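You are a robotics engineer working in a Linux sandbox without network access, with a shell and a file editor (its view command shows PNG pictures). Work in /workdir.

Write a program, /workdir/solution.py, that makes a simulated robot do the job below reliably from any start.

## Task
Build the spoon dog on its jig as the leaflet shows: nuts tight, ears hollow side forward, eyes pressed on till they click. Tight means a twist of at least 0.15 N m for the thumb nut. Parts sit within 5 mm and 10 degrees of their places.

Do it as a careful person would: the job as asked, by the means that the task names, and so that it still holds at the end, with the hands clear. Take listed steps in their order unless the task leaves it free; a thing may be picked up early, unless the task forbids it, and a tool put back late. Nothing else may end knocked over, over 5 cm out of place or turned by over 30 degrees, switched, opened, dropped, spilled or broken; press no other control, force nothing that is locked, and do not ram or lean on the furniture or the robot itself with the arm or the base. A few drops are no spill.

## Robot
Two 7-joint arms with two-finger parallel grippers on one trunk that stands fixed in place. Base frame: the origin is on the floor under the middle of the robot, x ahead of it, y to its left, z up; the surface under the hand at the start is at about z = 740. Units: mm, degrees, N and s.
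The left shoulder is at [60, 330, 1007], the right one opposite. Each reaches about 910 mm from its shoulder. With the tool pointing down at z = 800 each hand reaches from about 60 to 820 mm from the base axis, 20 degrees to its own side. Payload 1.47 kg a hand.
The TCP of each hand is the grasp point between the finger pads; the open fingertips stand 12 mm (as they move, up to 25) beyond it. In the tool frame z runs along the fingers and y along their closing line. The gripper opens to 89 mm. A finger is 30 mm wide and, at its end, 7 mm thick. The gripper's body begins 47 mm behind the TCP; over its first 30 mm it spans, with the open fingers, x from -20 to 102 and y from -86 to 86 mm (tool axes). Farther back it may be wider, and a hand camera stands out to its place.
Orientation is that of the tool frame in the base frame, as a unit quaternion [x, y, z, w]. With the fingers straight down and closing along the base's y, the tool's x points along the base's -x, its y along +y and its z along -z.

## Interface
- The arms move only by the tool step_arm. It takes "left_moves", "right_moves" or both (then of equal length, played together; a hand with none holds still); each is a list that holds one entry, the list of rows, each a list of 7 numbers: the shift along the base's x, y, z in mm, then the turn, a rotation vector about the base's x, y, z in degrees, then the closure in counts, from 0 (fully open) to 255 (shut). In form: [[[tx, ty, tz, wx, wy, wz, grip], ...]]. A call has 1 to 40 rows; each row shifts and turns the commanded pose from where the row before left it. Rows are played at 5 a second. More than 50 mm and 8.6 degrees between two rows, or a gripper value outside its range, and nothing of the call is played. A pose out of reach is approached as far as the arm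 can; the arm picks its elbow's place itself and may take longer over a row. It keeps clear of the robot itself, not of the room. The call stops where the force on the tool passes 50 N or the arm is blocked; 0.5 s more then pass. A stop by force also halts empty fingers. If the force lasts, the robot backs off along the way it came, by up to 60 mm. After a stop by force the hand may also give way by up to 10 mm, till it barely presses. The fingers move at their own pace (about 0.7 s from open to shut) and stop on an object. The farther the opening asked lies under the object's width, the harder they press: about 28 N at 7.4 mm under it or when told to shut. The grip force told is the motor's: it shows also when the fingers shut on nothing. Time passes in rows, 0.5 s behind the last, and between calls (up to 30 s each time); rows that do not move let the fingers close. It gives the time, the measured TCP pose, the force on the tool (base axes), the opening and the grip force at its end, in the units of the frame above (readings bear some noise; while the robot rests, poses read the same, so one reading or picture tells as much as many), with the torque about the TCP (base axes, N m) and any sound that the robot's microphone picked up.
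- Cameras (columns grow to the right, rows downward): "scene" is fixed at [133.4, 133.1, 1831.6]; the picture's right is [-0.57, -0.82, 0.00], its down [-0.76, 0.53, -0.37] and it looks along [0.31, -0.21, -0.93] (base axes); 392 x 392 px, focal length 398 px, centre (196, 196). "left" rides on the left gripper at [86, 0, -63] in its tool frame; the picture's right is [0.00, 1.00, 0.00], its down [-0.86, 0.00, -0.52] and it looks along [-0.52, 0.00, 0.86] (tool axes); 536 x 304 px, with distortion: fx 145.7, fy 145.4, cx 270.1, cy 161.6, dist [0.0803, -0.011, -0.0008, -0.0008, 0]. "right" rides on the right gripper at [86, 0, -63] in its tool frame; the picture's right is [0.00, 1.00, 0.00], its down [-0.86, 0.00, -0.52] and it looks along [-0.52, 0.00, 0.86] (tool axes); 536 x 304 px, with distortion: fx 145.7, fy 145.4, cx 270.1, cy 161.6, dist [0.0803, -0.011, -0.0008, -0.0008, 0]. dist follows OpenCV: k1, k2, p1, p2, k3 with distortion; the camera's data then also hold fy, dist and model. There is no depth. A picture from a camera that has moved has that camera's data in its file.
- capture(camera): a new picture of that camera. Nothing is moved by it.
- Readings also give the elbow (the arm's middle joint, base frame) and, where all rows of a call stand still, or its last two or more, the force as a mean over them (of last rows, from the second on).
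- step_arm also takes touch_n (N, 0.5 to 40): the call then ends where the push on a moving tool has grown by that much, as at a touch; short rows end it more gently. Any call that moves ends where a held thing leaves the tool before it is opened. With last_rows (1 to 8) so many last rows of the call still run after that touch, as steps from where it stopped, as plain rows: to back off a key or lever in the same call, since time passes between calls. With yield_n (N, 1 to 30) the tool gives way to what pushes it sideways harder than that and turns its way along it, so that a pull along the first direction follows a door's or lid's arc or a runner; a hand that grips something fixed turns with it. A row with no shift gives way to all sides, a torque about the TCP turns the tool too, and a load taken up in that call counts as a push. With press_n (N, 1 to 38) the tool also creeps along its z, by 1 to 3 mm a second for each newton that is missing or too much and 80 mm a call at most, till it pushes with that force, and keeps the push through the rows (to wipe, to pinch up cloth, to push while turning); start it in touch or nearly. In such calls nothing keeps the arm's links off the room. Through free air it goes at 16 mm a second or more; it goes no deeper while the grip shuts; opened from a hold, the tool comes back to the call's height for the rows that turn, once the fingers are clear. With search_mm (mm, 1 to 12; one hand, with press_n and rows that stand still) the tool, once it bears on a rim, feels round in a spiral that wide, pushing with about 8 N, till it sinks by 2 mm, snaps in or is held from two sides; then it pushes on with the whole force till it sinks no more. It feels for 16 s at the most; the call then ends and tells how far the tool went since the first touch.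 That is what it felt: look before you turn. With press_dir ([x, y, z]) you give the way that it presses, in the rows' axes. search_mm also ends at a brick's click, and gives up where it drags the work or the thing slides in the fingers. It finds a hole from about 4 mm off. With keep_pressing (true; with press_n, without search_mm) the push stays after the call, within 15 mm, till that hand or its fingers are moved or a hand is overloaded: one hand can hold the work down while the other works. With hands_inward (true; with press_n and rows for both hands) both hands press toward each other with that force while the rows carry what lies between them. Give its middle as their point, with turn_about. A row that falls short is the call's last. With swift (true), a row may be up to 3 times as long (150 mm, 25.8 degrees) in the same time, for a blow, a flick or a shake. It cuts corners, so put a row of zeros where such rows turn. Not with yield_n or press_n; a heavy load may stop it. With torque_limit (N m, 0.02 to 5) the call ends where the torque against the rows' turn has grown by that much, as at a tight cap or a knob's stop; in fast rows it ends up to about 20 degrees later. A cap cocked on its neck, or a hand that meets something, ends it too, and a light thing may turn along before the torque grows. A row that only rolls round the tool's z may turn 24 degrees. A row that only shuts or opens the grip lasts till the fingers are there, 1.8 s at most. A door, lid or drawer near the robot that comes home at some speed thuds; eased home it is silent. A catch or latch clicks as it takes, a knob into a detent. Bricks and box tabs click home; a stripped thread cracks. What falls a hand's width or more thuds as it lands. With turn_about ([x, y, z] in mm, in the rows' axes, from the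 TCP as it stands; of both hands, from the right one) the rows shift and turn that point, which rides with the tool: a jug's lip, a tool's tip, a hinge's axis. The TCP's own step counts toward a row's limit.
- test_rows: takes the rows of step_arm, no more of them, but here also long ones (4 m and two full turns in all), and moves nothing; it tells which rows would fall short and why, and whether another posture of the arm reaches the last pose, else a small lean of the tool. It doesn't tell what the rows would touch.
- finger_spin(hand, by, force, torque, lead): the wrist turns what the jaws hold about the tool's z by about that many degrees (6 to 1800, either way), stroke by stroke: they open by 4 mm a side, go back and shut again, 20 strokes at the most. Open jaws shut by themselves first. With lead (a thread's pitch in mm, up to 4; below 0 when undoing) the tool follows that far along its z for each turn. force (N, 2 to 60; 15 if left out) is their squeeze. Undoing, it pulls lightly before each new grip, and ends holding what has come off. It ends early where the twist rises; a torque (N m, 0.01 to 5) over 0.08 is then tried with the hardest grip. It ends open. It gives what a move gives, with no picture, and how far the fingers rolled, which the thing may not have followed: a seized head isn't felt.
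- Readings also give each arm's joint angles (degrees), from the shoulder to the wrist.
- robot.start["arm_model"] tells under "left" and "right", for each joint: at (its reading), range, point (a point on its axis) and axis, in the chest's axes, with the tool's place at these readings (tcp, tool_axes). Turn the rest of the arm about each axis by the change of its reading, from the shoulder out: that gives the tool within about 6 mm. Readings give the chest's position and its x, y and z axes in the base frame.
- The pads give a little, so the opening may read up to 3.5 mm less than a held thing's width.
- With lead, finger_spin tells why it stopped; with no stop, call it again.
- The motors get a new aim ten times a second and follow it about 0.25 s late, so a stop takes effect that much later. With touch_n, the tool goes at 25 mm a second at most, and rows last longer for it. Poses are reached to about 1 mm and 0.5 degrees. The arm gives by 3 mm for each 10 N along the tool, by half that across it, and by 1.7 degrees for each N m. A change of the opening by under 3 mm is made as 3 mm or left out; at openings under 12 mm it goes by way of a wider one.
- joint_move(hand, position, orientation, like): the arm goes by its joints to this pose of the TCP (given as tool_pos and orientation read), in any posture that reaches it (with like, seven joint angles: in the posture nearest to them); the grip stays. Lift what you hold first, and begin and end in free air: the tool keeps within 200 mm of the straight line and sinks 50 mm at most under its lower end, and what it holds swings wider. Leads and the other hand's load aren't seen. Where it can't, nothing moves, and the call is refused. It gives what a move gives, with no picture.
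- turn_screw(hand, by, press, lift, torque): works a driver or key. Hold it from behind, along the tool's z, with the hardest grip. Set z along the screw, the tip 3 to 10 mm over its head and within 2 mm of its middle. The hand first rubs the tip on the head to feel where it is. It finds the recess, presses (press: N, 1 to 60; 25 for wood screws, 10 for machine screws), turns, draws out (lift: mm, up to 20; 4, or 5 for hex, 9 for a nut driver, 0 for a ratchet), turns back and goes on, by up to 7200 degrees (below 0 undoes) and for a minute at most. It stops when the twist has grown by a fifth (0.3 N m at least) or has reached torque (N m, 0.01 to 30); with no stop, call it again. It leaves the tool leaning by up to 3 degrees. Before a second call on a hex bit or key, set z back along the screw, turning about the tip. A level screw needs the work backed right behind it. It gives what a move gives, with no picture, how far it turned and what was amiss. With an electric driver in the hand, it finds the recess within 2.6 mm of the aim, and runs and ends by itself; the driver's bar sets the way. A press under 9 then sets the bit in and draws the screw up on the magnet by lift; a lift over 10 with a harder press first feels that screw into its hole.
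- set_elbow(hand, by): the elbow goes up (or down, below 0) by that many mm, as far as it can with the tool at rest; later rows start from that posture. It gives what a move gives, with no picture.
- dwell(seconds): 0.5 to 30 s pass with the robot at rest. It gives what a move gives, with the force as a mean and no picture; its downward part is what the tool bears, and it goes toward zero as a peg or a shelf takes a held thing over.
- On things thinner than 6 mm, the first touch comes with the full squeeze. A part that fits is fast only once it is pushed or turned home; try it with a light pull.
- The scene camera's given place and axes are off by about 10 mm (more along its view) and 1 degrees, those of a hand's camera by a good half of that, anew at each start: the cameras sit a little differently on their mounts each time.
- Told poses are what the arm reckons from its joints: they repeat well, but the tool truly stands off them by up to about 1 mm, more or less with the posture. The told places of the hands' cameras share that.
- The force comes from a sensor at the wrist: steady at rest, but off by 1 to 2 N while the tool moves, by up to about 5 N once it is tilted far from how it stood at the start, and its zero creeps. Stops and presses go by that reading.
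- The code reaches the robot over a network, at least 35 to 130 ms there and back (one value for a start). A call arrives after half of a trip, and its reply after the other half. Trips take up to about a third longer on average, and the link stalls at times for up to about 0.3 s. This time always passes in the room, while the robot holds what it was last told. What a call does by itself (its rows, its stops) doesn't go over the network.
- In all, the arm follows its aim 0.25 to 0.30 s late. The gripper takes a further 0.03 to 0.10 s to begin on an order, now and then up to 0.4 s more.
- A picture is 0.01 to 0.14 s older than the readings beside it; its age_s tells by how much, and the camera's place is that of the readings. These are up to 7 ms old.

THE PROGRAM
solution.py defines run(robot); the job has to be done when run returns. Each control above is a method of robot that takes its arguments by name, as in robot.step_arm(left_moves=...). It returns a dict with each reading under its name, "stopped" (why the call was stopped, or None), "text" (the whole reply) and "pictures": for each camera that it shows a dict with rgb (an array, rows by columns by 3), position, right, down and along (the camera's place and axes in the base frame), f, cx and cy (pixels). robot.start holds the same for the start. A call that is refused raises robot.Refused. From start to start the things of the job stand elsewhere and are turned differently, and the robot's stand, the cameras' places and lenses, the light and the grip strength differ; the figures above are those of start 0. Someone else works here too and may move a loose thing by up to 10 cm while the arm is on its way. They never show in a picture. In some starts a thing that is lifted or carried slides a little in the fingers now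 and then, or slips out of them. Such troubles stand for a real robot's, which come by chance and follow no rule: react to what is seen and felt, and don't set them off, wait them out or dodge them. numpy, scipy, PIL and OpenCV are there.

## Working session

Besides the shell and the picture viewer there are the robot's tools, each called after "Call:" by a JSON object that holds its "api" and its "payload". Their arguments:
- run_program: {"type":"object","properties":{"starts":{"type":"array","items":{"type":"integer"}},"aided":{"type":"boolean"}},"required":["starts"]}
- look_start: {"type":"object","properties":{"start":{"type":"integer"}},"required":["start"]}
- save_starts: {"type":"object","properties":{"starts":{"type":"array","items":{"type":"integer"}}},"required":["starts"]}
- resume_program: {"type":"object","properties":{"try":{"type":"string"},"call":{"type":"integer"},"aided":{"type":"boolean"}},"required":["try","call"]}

Start 0 reads:
clock: 0.0
left_tool_pos: [390.2, 33.1, 1061.0]
left_orientation: [-0.001, 1.0, 0.0, 0.0]
left_ft_force: [0.0, 0.0, 0.0]
left_ft_torque: [0.0, 0.0, 0.0]
left_finger_gap: 88.9
left_gripper_force: 0.1
left_joint angles: [37.1, -6.9, 4.6, 109.0, 0.6, 77.9, -138.5]
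left_elbow: [70.9, 316.8, 1304.1]
right_tool_pos: [361.4, -289.5, 1115.3]
right_orientation: [0.0, 1.0, 0.001, 0.0]
right_ft_force: [0.0, 0.0, 0.0]
right_ft_torque: [0.0, 0.0, 0.0]
right_finger_gap: 88.9
right_gripper_force: 0.1
right_joint angles: [75.0, -49.9, -38.1, 120.1, -28.7, 101.3, -137.9]
right_elbow: [40.0, -529.1, 1226.8]
chest position: [0.1, -0.0, 1007.2]
chest axes: [[1.0, 0.0004, 0.0], [-0.0004, 1.0, 0.0], [0.0, 0.0, 1.0]]
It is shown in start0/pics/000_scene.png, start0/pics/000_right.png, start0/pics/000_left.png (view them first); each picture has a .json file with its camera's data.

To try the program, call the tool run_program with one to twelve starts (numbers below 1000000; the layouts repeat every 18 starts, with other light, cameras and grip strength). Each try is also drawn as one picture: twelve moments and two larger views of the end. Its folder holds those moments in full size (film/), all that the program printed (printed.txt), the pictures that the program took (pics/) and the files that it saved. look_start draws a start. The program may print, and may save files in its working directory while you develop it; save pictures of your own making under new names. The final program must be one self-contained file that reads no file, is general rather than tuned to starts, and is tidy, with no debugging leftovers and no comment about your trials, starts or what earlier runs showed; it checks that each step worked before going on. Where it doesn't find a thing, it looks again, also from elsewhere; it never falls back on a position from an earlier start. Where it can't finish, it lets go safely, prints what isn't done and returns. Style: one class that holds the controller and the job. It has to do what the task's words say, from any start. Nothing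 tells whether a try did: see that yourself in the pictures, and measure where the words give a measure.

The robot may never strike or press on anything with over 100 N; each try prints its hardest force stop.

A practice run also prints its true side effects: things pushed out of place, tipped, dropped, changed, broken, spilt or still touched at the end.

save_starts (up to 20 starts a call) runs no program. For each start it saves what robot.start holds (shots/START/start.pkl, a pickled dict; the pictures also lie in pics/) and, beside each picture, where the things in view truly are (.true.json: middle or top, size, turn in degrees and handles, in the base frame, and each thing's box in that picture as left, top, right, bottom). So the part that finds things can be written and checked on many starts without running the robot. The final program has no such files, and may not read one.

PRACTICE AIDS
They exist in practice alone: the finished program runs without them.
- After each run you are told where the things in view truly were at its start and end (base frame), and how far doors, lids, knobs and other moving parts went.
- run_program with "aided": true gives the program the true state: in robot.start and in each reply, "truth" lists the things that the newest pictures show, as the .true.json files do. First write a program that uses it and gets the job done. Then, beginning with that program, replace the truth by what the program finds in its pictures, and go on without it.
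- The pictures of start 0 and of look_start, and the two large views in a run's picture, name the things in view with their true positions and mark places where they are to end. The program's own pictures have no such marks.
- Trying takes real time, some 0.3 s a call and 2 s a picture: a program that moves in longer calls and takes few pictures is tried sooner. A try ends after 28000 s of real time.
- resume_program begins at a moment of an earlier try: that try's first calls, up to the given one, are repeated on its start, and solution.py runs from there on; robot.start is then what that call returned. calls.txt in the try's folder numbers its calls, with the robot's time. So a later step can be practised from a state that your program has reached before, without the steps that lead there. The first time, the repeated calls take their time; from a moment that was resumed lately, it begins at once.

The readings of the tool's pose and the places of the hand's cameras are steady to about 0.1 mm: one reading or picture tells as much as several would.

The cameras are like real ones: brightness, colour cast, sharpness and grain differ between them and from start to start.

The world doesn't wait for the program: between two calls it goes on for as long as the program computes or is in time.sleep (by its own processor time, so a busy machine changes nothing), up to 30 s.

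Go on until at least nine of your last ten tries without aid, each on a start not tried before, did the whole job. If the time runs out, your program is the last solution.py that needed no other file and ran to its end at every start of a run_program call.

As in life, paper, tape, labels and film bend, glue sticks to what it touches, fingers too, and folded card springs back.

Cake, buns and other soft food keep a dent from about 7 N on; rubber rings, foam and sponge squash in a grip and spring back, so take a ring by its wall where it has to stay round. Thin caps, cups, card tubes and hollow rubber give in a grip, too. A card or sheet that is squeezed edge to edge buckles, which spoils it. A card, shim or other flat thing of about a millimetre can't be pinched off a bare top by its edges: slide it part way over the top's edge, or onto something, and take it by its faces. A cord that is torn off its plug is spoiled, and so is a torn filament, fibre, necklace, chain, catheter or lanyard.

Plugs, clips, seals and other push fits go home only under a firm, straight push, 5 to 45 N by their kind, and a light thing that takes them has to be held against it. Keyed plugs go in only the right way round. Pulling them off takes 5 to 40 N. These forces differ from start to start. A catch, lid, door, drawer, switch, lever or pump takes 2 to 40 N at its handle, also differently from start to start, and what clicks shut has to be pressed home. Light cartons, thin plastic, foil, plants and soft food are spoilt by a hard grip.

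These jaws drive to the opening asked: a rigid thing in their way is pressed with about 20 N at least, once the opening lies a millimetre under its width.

```bash
cd /workdir; ls -laR . | head -50; cat start0/pics/*.json; nproc; free -g; python3 -c "import cv2, numpy, scipy; print(cv2.__version__, numpy.__version__, scipy.__version__)"
```

```text
.:
total 16
drwxr-xr-x  4 agent agent 4096 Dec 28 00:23 .
drwxr-xr-x 22 root  root  4096 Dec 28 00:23 ..
drwxr-xr-x  2 agent agent 4096 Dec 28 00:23 pics
drwxr-xr-x  3 agent agent 4096 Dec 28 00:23 start0

./pics:
total 8
drwxr-xr-x 2 agent agent 4096 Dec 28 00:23 .
drwxr-xr-x 4 agent agent 4096 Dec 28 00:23 ..

./start0:
total 12
drwxr-xr-x 3 agent agent 4096 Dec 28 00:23 .
drwxr-xr-x 4 agent agent 4096 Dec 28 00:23 ..
drwxr-xr-x 2 agent agent 4096 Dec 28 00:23 pics

./start0/pics:
total 800
drwxr-xr-x 2 agent agent   4096 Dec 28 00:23 .
drwxr-xr-x 3 agent agent   4096 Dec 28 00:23 ..
-rw-r--r-- 1 agent agent    269 Jan  1  1970 000_left.json
-rw-r--r-- 1 agent agent 268189 Jan  1  1970 000_left.png
-rw-r--r-- 1 agent agent    273 Jan  1  1970 000_right.json
-rw-r--r-- 1 agent agent 242385 Jan  1  1970 000_right.png
-rw-r--r-- 1 agent agent    196 Jan  1  1970 000_scene.json
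-rw-r--r-- 1 agent agent 281273 Jan  1  1970 000_scene.png
{"position": [304.1, 33.1, 1124.4], "right": [-0.001, 1.0, 0.001], "down": [0.8564, 0.0004, 0.5163], "along": [0.5163, 0.0014, -0.8564], "f": 145.7, "cx": 270.1, "cy": 161.6, "fy": 145.4, "dist": [0.0803, -0.011, -0.0008, -0.0008, 0], "model": "radial", "age_s": 0.112}{"position": [275.6, -290.3, 1178.5], "right": [0.0002, 1.0, 0.0031], "down": [0.8559, -0.0017, 0.5172], "along": [0.5172, 0.0024, -0.8559], "f": 145.7, "cx": 270.1, "cy": 161.6, "fy": 145.4, "dist": [0.0803, -0.011, -0.0008, -0.0008, 0], "model": "radial", "age_s": 0.129}{"position": [133.4, 133.1, 1831.6], "right": [-0.5702, -0.8215, 0.0], "down": [-0.7618, 0.5288, -0.3742], "along": [0.3074, -0.2134, -0.9273], "f": 398.1, "cx": 196.0, "cy": 196.0, "age_s": 0.14}2
               total        used        free      shared  buff/cache   available
Mem:               3           0           3           0           0           3
Swap:              0           0           0
4.12.0 2.3.5 1.16.1
```

View /workdir/start0/pics/000_scene.png

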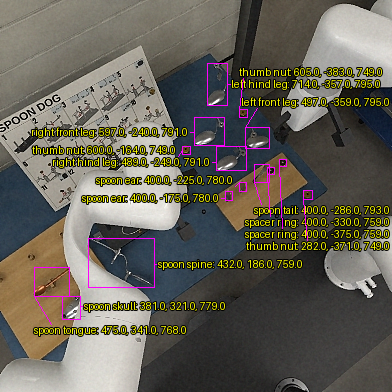

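View /workdir/start0/pics/000_right.png

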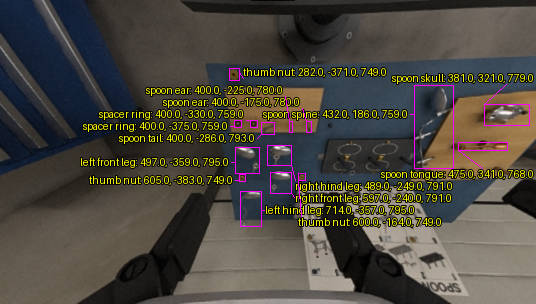

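View /workdir/start0/pics/000_left.png

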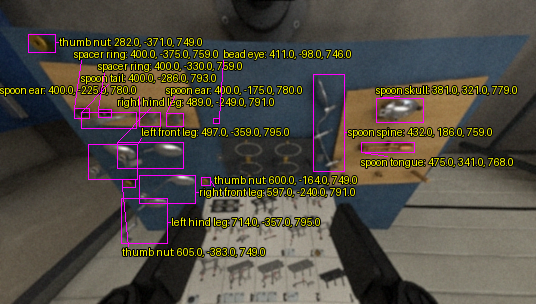

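Call:
{"api": "save_starts", "payload": {"starts": [0,1,2,3,4,5,6,7,8,9,10,11,12,13,14,15,16,17]}}

```text
shots/0: start.pkl, pics/000_scene.true.json, pics/000_right.true.json, pics/000_left.true.json
shots/1: start.pkl, pics/000_scene.true.json, pics/000_right.true.json, pics/000_left.true.json
shots/2: start.pkl, pics/000_scene.true.json, pics/000_right.true.json, pics/000_left.true.json
shots/3: start.pkl, pics/000_scene.true.json, pics/000_right.true.json, pics/000_left.true.json
shots/4: start.pkl, pics/000_scene.true.json, pics/000_right.true.json, pics/000_left.true.json
shots/5: start.pkl, pics/000_scene.true.json, pics/000_right.true.json, pics/000_left.true.json
shots/6: start.pkl, pics/000_scene.true.json, pics/000_right.true.json, pics/000_left.true.json
shots/7: start.pkl, pics/000_scene.true.json, pics/000_right.true.json, pics/000_left.true.json
shots/8: start.pkl, pics/000_scene.true.json, pics/000_right.true.json, pics/000_left.true.json
shots/9: start.pkl, pics/000_scene.true.json, pics/000_right.true.json, pics/000_left.true.json
shots/10: start.pkl, pics/000_scene.true.json, pics/000_right.true.json, pics/000_left.true.json
shots/11: start.pkl, pics/000_scene.true.json, pics/000_right.true.json, pics/000_left.true.json
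shots/12: start.pkl, pics/000_scene.true.json, pics/000_right.true.json, pics/000_left.true.json
shots/13: start.pkl, pics/000_scene.true.json, pics/000_right.true.json, pics/000_left.true.json
shots/14: start.pkl, pics/000_scene.true.json, pics/000_right.true.json, pics/000_left.true.json
shots/15: start.pkl, pics/000_scene.true.json, pics/000_right.true.json, pics/000_left.true.json
shots/16: start.pkl, pics/000_scene.true.json, pics/000_right.true.json, pics/000_left.true.json
shots/17: start.pkl, pics/000_scene.true.json, pics/000_right.true.json, pics/000_left.true.json
```

Call:
{"api": "look_start", "payload": {"start": 1}}

```text
clock: 0.0
left_tool_pos: [441.5, 138.1, 1045.9]
left_orientation: [-0.001, 1.0, 0.0, 0.0]
left_ft_force: [0.0, 0.0, 0.0]
left_ft_torque: [0.0, 0.0, 0.0]
left_finger_gap: 88.8
left_gripper_force: 0.2
left_joint angles: [73.4, -14.0, -41.7, 114.6, -9.5, 76.1, -145.1]
left_elbow: [84.1, 370.8, 1301.0]
right_tool_pos: [413.7, -207.1, 1036.2]
right_orientation: [0.0, 1.0, 0.0, 0.001]
right_ft_force: [0.0, 0.0, 0.0]
right_ft_torque: [0.0, 0.0, 0.0]
right_finger_gap: 88.8
right_gripper_force: 0.1
right_joint angles: [80.1, -33.7, -47.8, 124.7, -24.7, 80.4, -138.0]
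right_elbow: [75.9, -468.1, 1270.0]
chest position: [0.1, -0.1, 1006.9]
chest axes: [[1.0, 0.0004, 0.0], [-0.0004, 1.0, 0.0], [0.0, 0.0, 1.0]]
pictures: runs/002_start1/pics/000_scene.png, runs/002_start1/pics/000_right.png, runs/002_start1/pics/000_left.png
```

```bash
cd /workdir; ls -R shots/0 runs; cat shots/0/pics/000_scene.true.json; echo; cat shots/0/pics/000_left.true.json; python3 -c "
import pickle
d=pickle.load(open('shots/0/start.pkl','rb'))
for k,v in d.items():
    if k=='pictures':
        for c,p in v.items(): print(c,{a:(b.shape if a=='rgb' else b) for a,b in p.items()})
    else: print(k,':',v)
"
```

```text
runs:
002_start1

runs/002_start1:
pics

runs/002_start1/pics:
000_left.json
000_left.png
000_right.json
000_right.png
000_scene.json
000_scene.png

shots/0:
pics
start.pkl

shots/0/pics:
000_left.json
000_left.png
000_left.true.json
000_right.json
000_right.png
000_right.true.json
000_scene.json
000_scene.png
000_scene.true.json
{"time_s": 0.0, "things": [{"name": "spoon spine", "centre": [432.0, 186.0, 759.0], "size": [259.0, 41.0, 77.0], "yaw": 30.0, "tilt": 85, "foot_top_z": [734.0, 783.0], "box": [88, 238, 154, 287]}, {"name": "spoon tongue", "centre": [475.0, 341.0, 768.0], "size": [121.0, 22.0, 10.0], "yaw": -86.0, "tilt": 0, "foot_top_z": [763.0, 773.0], "box": [34, 267, 69, 296]}, {"name": "spoon skull", "centre": [381.0, 321.0, 779.0], "size": [88.0, 43.0, 21.0], "yaw": -86.0, "tilt": 0, "foot_top_z": [768.0, 789.0], "box": [62, 296, 80, 319]}, {"name": "right hind leg", "centre": [489.0, -249.0, 791.0], "size": [85.0, 59.0, 102.0], "yaw": -95.0, "tilt": 0, "foot_top_z": [740.0, 842.0], "box": [216, 146, 246, 170]}, {"name": "left hind leg", "centre": [714.0, -357.0, 795.0], "size": [85.0, 59.0, 110.0], "yaw": -82.0, "tilt": 0, "foot_top_z":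 [740.0, 850.0], "box": [207, 63, 227, 105]}, {"name": "right front leg", "centre": [597.0, -240.0, 791.0], "size": [78.0, 59.0, 102.0], "yaw": -97.0, "tilt": 0, "foot_top_z": [740.0, 842.0], "box": [194, 117, 224, 145]}, {"name": "left front leg", "centre": [497.0, -359.0, 795.0], "size": [78.0, 59.0, 110.0], "yaw": 66.0, "tilt": 0, "foot_top_z": [740.0, 850.0], "box": [245, 127, 269, 148]}, {"name": "spoon ear", "centre": [400.0, -175.0, 780.0], "size": [7.0, 26.0, 57.0], "yaw": -90.0, "tilt": 6, "foot_top_z": [751.0, 809.0], "box": [225, 191, 232, 200]}, {"name": "spoon ear", "centre": [400.0, -225.0, 780.0], "size": [7.0, 26.0, 57.0], "yaw": -90.0, "tilt": 6, "foot_top_z": [751.0, 809.0], "box": [239, 182, 246, 191]}, {"name": "spoon tail", "centre": [400.0, -286.0, 793.0], "size": [26.0, 14.0, 84.0], "yaw": -90.0, "tilt": 6, "foot_top_z": [749.0, 836.0], "box": [254, 164, 269, 182]}, {"name": "spacer ring", "centre": [400.0, -330.0, 759.0], "size": [18.0, 18.0, 6.0], "yaw": -90.0, "tilt": 0, "foot_top_z": [756.0, 762.0], "box": [267, 167, 274, 174]}, {"name": "spacer ring", "centre": [400.0, -375.0, 759.0], "size": [18.0, 18.0, 6.0], "yaw": -90.0, "tilt": 0, "foot_top_z": [756.0, 762.0], "box": [279, 159, 286, 166]}, {"name": "thumb nut", "centre": [600.0, -164.0, 749.0], "size": [23.0, 23.0, 18.0], "yaw": -92.0, "tilt": 0, "foot_top_z": [740.0, 758.0], "box": [182, 146, 190, 154]}, {"name": "thumb nut", "centre": [282.0, -371.0, 749.0], "size": [23.0, 23.0, 18.0], "yaw": 163.0, "tilt": 0, "foot_top_z": [740.0, 758.0], "box": [303, 190, 312, 199]}, {"name": "thumb nut", "centre": [605.0, -383.0, 749.0], "size": [23.0, 23.0, 18.0], "yaw": 87.0, "tilt": 0, "foot_top_z": [740.0, 758.0], "box": [239, 109, 247, 117]}, {"name": "bead eye", "centre": [411.0, -98.0, 746.0],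 "size": [12.0, 12.0, 13.0], "yaw": -42.0, "tilt": 0, "foot_top_z": [740.0, 753.0]}]}
{"time_s": 0.0, "things": [{"name": "spoon spine", "centre": [432.0, 186.0, 759.0], "size": [259.0, 41.0, 77.0], "yaw": 30.0, "tilt": 85, "foot_top_z": [734.0, 783.0], "box": [313, 74, 344, 171]}, {"name": "spoon tongue", "centre": [475.0, 341.0, 768.0], "size": [121.0, 22.0, 10.0], "yaw": -86.0, "tilt": 0, "foot_top_z": [763.0, 773.0], "box": [361, 142, 414, 152]}, {"name": "spoon skull", "centre": [381.0, 321.0, 779.0], "size": [88.0, 43.0, 21.0], "yaw": -86.0, "tilt": 0, "foot_top_z": [768.0, 789.0], "box": [376, 98, 423, 122]}, {"name": "right hind leg", "centre": [489.0, -249.0, 791.0], "size": [85.0, 59.0, 102.0], "yaw": -95.0, "tilt": 0, "foot_top_z": [740.0, 842.0], "box": [117, 142, 183, 168]}, {"name": "left hind leg", "centre": [714.0, -357.0, 795.0], "size": [85.0, 59.0, 110.0], "yaw": -82.0, "tilt": 0, "foot_top_z": [740.0, 850.0], "box": [121, 198, 167, 243]}, {"name": "right front leg", "centre": [597.0, -240.0, 791.0], "size": [78.0, 59.0, 102.0], "yaw": -97.0, "tilt": 0, "foot_top_z": [740.0, 842.0], "box": [139, 175, 195, 203]}, {"name": "left front leg", "centre": [497.0, -359.0, 795.0], "size": [78.0, 59.0, 110.0], "yaw": 66.0, "tilt": 0, "foot_top_z": [740.0, 850.0], "box": [88, 144, 137, 179]}, {"name": "spoon ear", "centre": [400.0, -175.0, 780.0], "size": [7.0, 26.0, 57.0], "yaw": -90.0, "tilt": 6, "foot_top_z": [751.0, 809.0], "box": [166, 113, 183, 126]}, {"name": "spoon ear", "centre": [400.0, -225.0, 780.0], "size": [7.0, 26.0, 57.0], "yaw": -90.0, "tilt": 6, "foot_top_z": [751.0, 809.0], "box": [139, 112, 160, 126]}, {"name": "spoon tail", "centre": [400.0, -286.0, 793.0], "size": [26.0, 14.0, 84.0], "yaw": -90.0, "tilt": 6, "foot_top_z": [749.0, 836.0], "box":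 [81, 112, 136, 128]}, {"name": "spacer ring", "centre": [400.0, -330.0, 759.0], "size": [18.0, 18.0, 6.0], "yaw": -90.0, "tilt": 0, "foot_top_z": [756.0, 762.0], "box": [98, 109, 111, 117]}, {"name": "spacer ring", "centre": [400.0, -375.0, 759.0], "size": [18.0, 18.0, 6.0], "yaw": -90.0, "tilt": 0, "foot_top_z": [756.0, 762.0], "box": [74, 108, 89, 118]}, {"name": "thumb nut", "centre": [600.0, -164.0, 749.0], "size": [23.0, 23.0, 18.0], "yaw": -92.0, "tilt": 0, "foot_top_z": [740.0, 758.0], "box": [201, 177, 210, 185]}, {"name": "thumb nut", "centre": [282.0, -371.0, 749.0], "size": [23.0, 23.0, 18.0], "yaw": 163.0, "tilt": 0, "foot_top_z": [740.0, 758.0], "box": [28, 34, 55, 52]}, {"name": "thumb nut", "centre": [605.0, -383.0, 749.0], "size": [23.0, 23.0, 18.0], "yaw": 87.0, "tilt": 0, "foot_top_z": [740.0, 758.0], "box": [122, 179, 135, 187]}, {"name": "bead eye", "centre": [411.0, -98.0, 746.0], "size": [12.0, 12.0, 13.0], "yaw": -42.0, "tilt": 0, "foot_top_z": [740.0, 753.0], "box": [213, 118, 219, 123]}]}stopped : None
text : clock: 0.0
left_tool_pos: [390.2, 33.1, 1061.0]
left_orientation: [-0.001, 1.0, 0.0, 0.0]
left_ft_force: [0.0, 0.0, 0.0]
left_ft_torque: [0.0, 0.0, 0.0]
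left_finger_gap: 88.9
left_gripper_force: 0.1
left_joint angles: [37.1, -6.9, 4.6, 109.0, 0.6, 77.9, -138.5]
left_elbow: [70.9, 316.8, 1304.1]
right_tool_pos: [361.4, -289.5, 1115.3]
right_orientation: [0.0, 1.0, 0.001, 0.0]
right_ft_force: [0.0, 0.0, 0.0]
right_ft_torque: [0.0, 0.0, 0.0]
right_finger_gap: 88.9
right_gripper_force: 0.1
right_joint angles: [75.0, -49.9, -38.1, 120.1, -28.7, 101.3, -137.9]
right_elbow: [40.0, -529.1, 1226.8]
chest position: [0.1, -0.0, 1007.2]
chest axes: [[1.0, 0.0004, 0.0], [-0.0004, 1.0, 0.0], [0.0, 0.0, 1.0]]
clock : 0.0
left_tool_pos : [390.2, 33.1, 1061.0]
left_orientation : [-0.001, 1.0, 0.0, 0.0]
left_ft_force : [0.0, 0.0, 0.0]
left_ft_torque : [0.0, 0.0, 0.0]
left_finger_gap : 88.9
left_gripper_force : 0.1
left_joint angles : [37.1, -6.9, 4.6, 109.0, 0.6, 77.9, -138.5]
left_elbow : [70.9, 316.8, 1304.1]
right_tool_pos : [361.4, -289.5, 1115.3]
right_orientation : [0.0, 1.0, 0.001, 0.0]
right_ft_force : [0.0, 0.0, 0.0]
right_ft_torque : [0.0, 0.0, 0.0]
right_finger_gap : 88.9
right_gripper_force : 0.1
right_joint angles : [75.0, -49.9, -38.1, 120.1, -28.7, 101.3, -137.9]
right_elbow : [40.0, -529.1, 1226.8]
chest position : [0.1, -0.0, 1007.2]
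chest axes : [[1.0, 0.0004, 0.0], [-0.0004, 1.0, 0.0], [0.0, 0.0, 1.0]]
scene {'position': array([ 133.4,  133.1, 1831.6]), 'right': array([-0.5702, -0.8215,  0.    ]), 'down': array([-0.7618,  0.5288, -0.3742]), 'along': array([ 0.3074, -0.2134, -0.9273]), 'f': 398.1, 'cx': 196.0, 'cy': 196.0, 'age_s': 0.14, 'rgb': (392, 392, 3)}
right {'position': array([ 275.6, -290.3, 1178.5]), 'right': array([2.0e-04, 1.0e+00, 3.1e-03]), 'down': array([ 0.8559, -0.0017,  0.5172]), 'along': array([ 0.5172,  0.0024, -0.8559]), 'f': 145.7, 'cx': 270.1, 'cy': 161.6, 'fy': 145.4, 'dist': array([ 0.0803, -0.011 , -0.0008, -0.0008,  0.    ]), 'model': 'radial', 'age_s': 0.129, 'rgb': (304, 536, 3)}
left {'position': array([ 304.1,   33.1, 1124.4]), 'right': array([-0.001,  1.   ,  0.001]), 'down': array([8.564e-01, 4.000e-04, 5.163e-01]), 'along': array([ 0.5163,  0.0014, -0.8564]), 'f': 145.7, 'cx': 270.1, 'cy': 161.6, 'fy': 145.4, 'dist': array([ 0.0803, -0.011 , -0.0008, -0.0008,  0.    ]), 'model': 'radial', 'age_s': 0.112, 'rgb': (304, 536, 3)}
arm_model : {'left': {'at': [37.1, -6.88, 4.56, 108.99, 0.56, 77.91, -138.46], 'range': [[-175.0, 175.0], [-116.0, 118.0], [-175.0, 175.0], [-3.0, 181.0], [-175.0, 175.0], [-95.0, 178.0], [-175.0, 175.0]], 'point': [[60.0, 330.0, 0.0], [60.0, 330.0, 0.0], [32.0, 351.2, 290.9], [70.9, 316.5, 297.2], [333.4, 83.2, 300.9], [333.4, 83.2, 300.9], [390.2, 32.9, 203.9]], 'axis': [[0.0, 0.0, -1.0], [0.6032, 0.7976, 0.0], [0.0955, -0.0722, -0.9928], [0.6643, 0.7474, 0.0095], [-0.7321, 0.648, 0.2102], [0.6627, 0.7488, -0.0001], [0.0006, -0.0005, 1.0]], 'slides': [False, False, False, False, False, False, False], 'tcp': [390.1, 33.0, 54.1], 'tool_axes': [[-1.0, -0.0006, 0.0006], [-0.0006, 1.0, 0.0005], [-0.0006, 0.0005, -1.0]]}, 'right': {'at': [74.98, -49.87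, -38.09, 120.08, -28.69, 101.28, -137.95], 'range': [[-175.0, 175.0], [-116.0, 118.0], [-175.0, 175.0], [-3.0, 181.0], [-175.0, 175.0], [-95.0, 178.0], [-175.0, 175.0]], 'point': [[60.0, -330.0, 0.0], [60.0, -330.0, 0.0], [1.9, -546.4, 188.8], [40.1, -529.1, 220.4], [304.6, -341.2, 354.7], [304.6, -341.2, 354.7], [361.2, -290.1, 257.9]], 'axis': [[0.0, 0.0, 1.0], [-0.9658, 0.2592, 0.0], [-0.1982, -0.7385, 0.6445], [-0.6571, 0.588, 0.4717], [0.7287, 0.6556, 0.1977], [-0.6691, 0.7432, 0.0013], [0.0007, 0.0024, -1.0]], 'slides': [False, False, False, False, False, False, False], 'tcp': [361.3, -289.8, 108.1], 'tool_axes': [[-1.0, 0.001, -0.0007], [0.001, 1.0, 0.0024], [0.0007, 0.0024, -1.0]]}}
```

View /workdir/runs/002_start1/pics/000_scene.png

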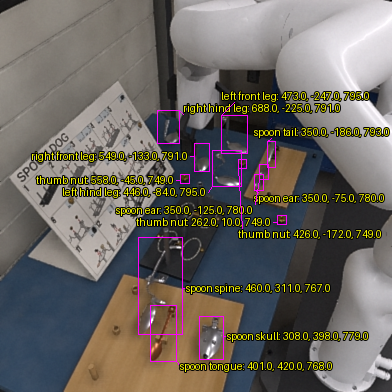

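```bash
cd /workdir; mkdir -p tmp; cat > tmp/mont.py <<'E'
import pickle, numpy as np, cv2, json
ims=[]
for s in range(18):
    d=pickle.load(open(f'shots/{s}/start.pkl','rb'))
    p=d['pictures']['scene']
    print(s,p['position'],p['along'],p['f'],p['rgb'].shape,d['left_tool_pos'],d['right_tool_pos'],d['chest position'], d['pictures']['left']['f'],d['pictures']['left']['rgb'].shape)
    ims.append(cv2.resize(p['rgb'],(392,392)))
for k in range(2):
    m=np.vstack([np.hstack(ims[k*9+3*i:k*9+3*i+3]) for i in range(3)])
    cv2.imwrite(f'tmp/m{k}.png',m[:,:,::-1])
d=pickle.load(open(f'shots/0/start.pkl','rb'))
cv2.imwrite('tmp/a.png',cv2.resize(d['pictures']['scene']['rgb'],None,fx=3.5,fy=3.5,interpolation=cv2.INTER_CUBIC)[:,:,::-1])
E
python3 tmp/mont.py
```

```text
0 [ 133.4  133.1 1831.6] [ 0.3074 -0.2134 -0.9273] 398.1 (392, 392, 3) [390.2, 33.1, 1061.0] [361.4, -289.5, 1115.3] [0.1, -0.0, 1007.2] 145.7 (304, 536, 3)
1 [ 175.8  802.4 1549.1] [ 0.2783 -0.6689 -0.6893] 425.2 (392, 392, 3) [441.5, 138.1, 1045.9] [413.7, -207.1, 1036.2] [0.1, -0.1, 1006.9] 145.7 (304, 536, 3)
2 [ 215.3  771.8 1447.1] [ 0.2866 -0.7061 -0.6475] 396.1 (392, 392, 3) [374.0, 115.7, 1125.8] [415.9, -203.0, 1041.6] [0.0, 0.1, 1007.1] 145.7 (304, 536, 3)
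3 [ 323.6  848.3 1418.5] [ 0.1802 -0.7853 -0.5923] 474.5 (392, 392, 3) [449.3, 111.4, 1046.3] [370.9, -277.6, 1138.4] [-0.1, 0.0, 1006.9] 145.7 (304, 536, 3)
4 [ 252.1  905.  1472.2] [ 0.3182 -0.7026 -0.6364] 378.8 (392, 392, 3) [379.6, 264.1, 1104.7] [371.9, -124.0, 1077.9] [-0.1, 0.0, 1007.0] 145.7 (304, 536, 3)
5 [  68.4  693.  1422.7] [ 0.4501 -0.6503 -0.612 ] 537.8 (392, 392, 3) [493.7, 82.6, 1134.7] [325.6, -217.4, 1144.9] [0.1, 0.1, 1007.0] 145.7 (304, 536, 3)
6 [ 111.1  591.8 1627.3] [ 0.4224 -0.4796 -0.7691] 521.6 (392, 392, 3) [382.5, 82.6, 1127.8] [419.5, -251.7, 1118.0] [-0.1, 0.1, 1007.0] 145.7 (304, 536, 3)
7 [-112.  1073.8 1607.7] [ 0.4177 -0.6892 -0.592 ] 538.5 (392, 392, 3) [424.5, 184.3, 1045.3] [404.8, -224.4, 1103.8] [-0.1, 0.0, 1006.9] 145.7 (304, 536, 3)
8 [   3.3 1024.9 1721.2] [ 0.363  -0.6675 -0.6501] 538.5 (392, 392, 3) [376.5, 107.3, 1138.4] [394.0, -243.8, 1060.9] [-0.2, -0.1, 1007.1] 145.7 (304, 536, 3)
9 [ 215.3  668.7 1475.6] [ 0.2728 -0.6899 -0.6705] 469.8 (392, 392, 3) [462.1, -12.4, 1102.6] [355.9, -296.1, 1127.4] [0.2, 0.2, 1007.3] 145.7 (304, 536, 3)
10 [ 316.1 -521.6 1532.5] [ 0.2975  0.6308 -0.7166] 350.1 (392, 392, 3) [425.4, 182.3, 1039.7] [351.2, -173.7, 1136.6] [-0.1, 0.0, 1007.0] 145.7 (304, 536, 3)
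11 [ -41.9  779.9 1429.6] [ 0.4764 -0.6599 -0.581 ] 496.3 (392, 392, 3) [375.5, 113.0, 1093.4] [415.2, -204.4, 1087.1] [0.1, -0.2, 1006.8] 145.7 (304, 536, 3)
12 [ 176.2  654.7 1590.2] [ 0.2446 -0.5547 -0.7953] 455.3 (392, 392, 3) [385.4, 68.2, 1076.8] [386.6, -255.3, 1124.5] [0.1, 0.1, 1007.0] 145.7 (304, 536, 3)
13 [ 232.3  700.  1464.8] [ 0.0912 -0.7452 -0.6606] 418.8 (392, 392, 3) [317.0, -46.3, 1145.3] [342.9, -391.0, 1136.8] [-0.2, -0.1, 1006.9] 145.7 (304, 536, 3)
14 [  21.1    5.4 2197.3] [ 0.272   0.0463 -0.9612] 496.4 (392, 392, 3) [359.0, 154.8, 1122.7] [442.6, -135.5, 1062.5] [-0.0, 0.2, 1006.9] 145.7 (304, 536, 3)
15 [ 274.9  656.3 1564.1] [ 0.2154 -0.6451 -0.7331] 437.3 (392, 392, 3) [384.8, 75.2, 1098.4] [553.2, -357.4, 1041.0] [0.0, -0.0, 1007.1] 145.7 (304, 536, 3)
16 [  -0.    26.6 2200.5] [ 0.2763  0.041  -0.9602] 524.1 (392, 392, 3) [395.0, 240.9, 1046.2] [381.3, -91.0, 1101.1] [0.1, -0.1, 1007.1] 145.7 (304, 536, 3)
17 [ -29.  1327.1 1214.1] [ 0.3378 -0.907  -0.2515] 538.5 (392, 392, 3) [361.3, 149.5, 1135.2] [424.0, -184.6, 1036.2] [-0.1, 0.1, 1007.0] 145.7 (304, 536, 3)
```

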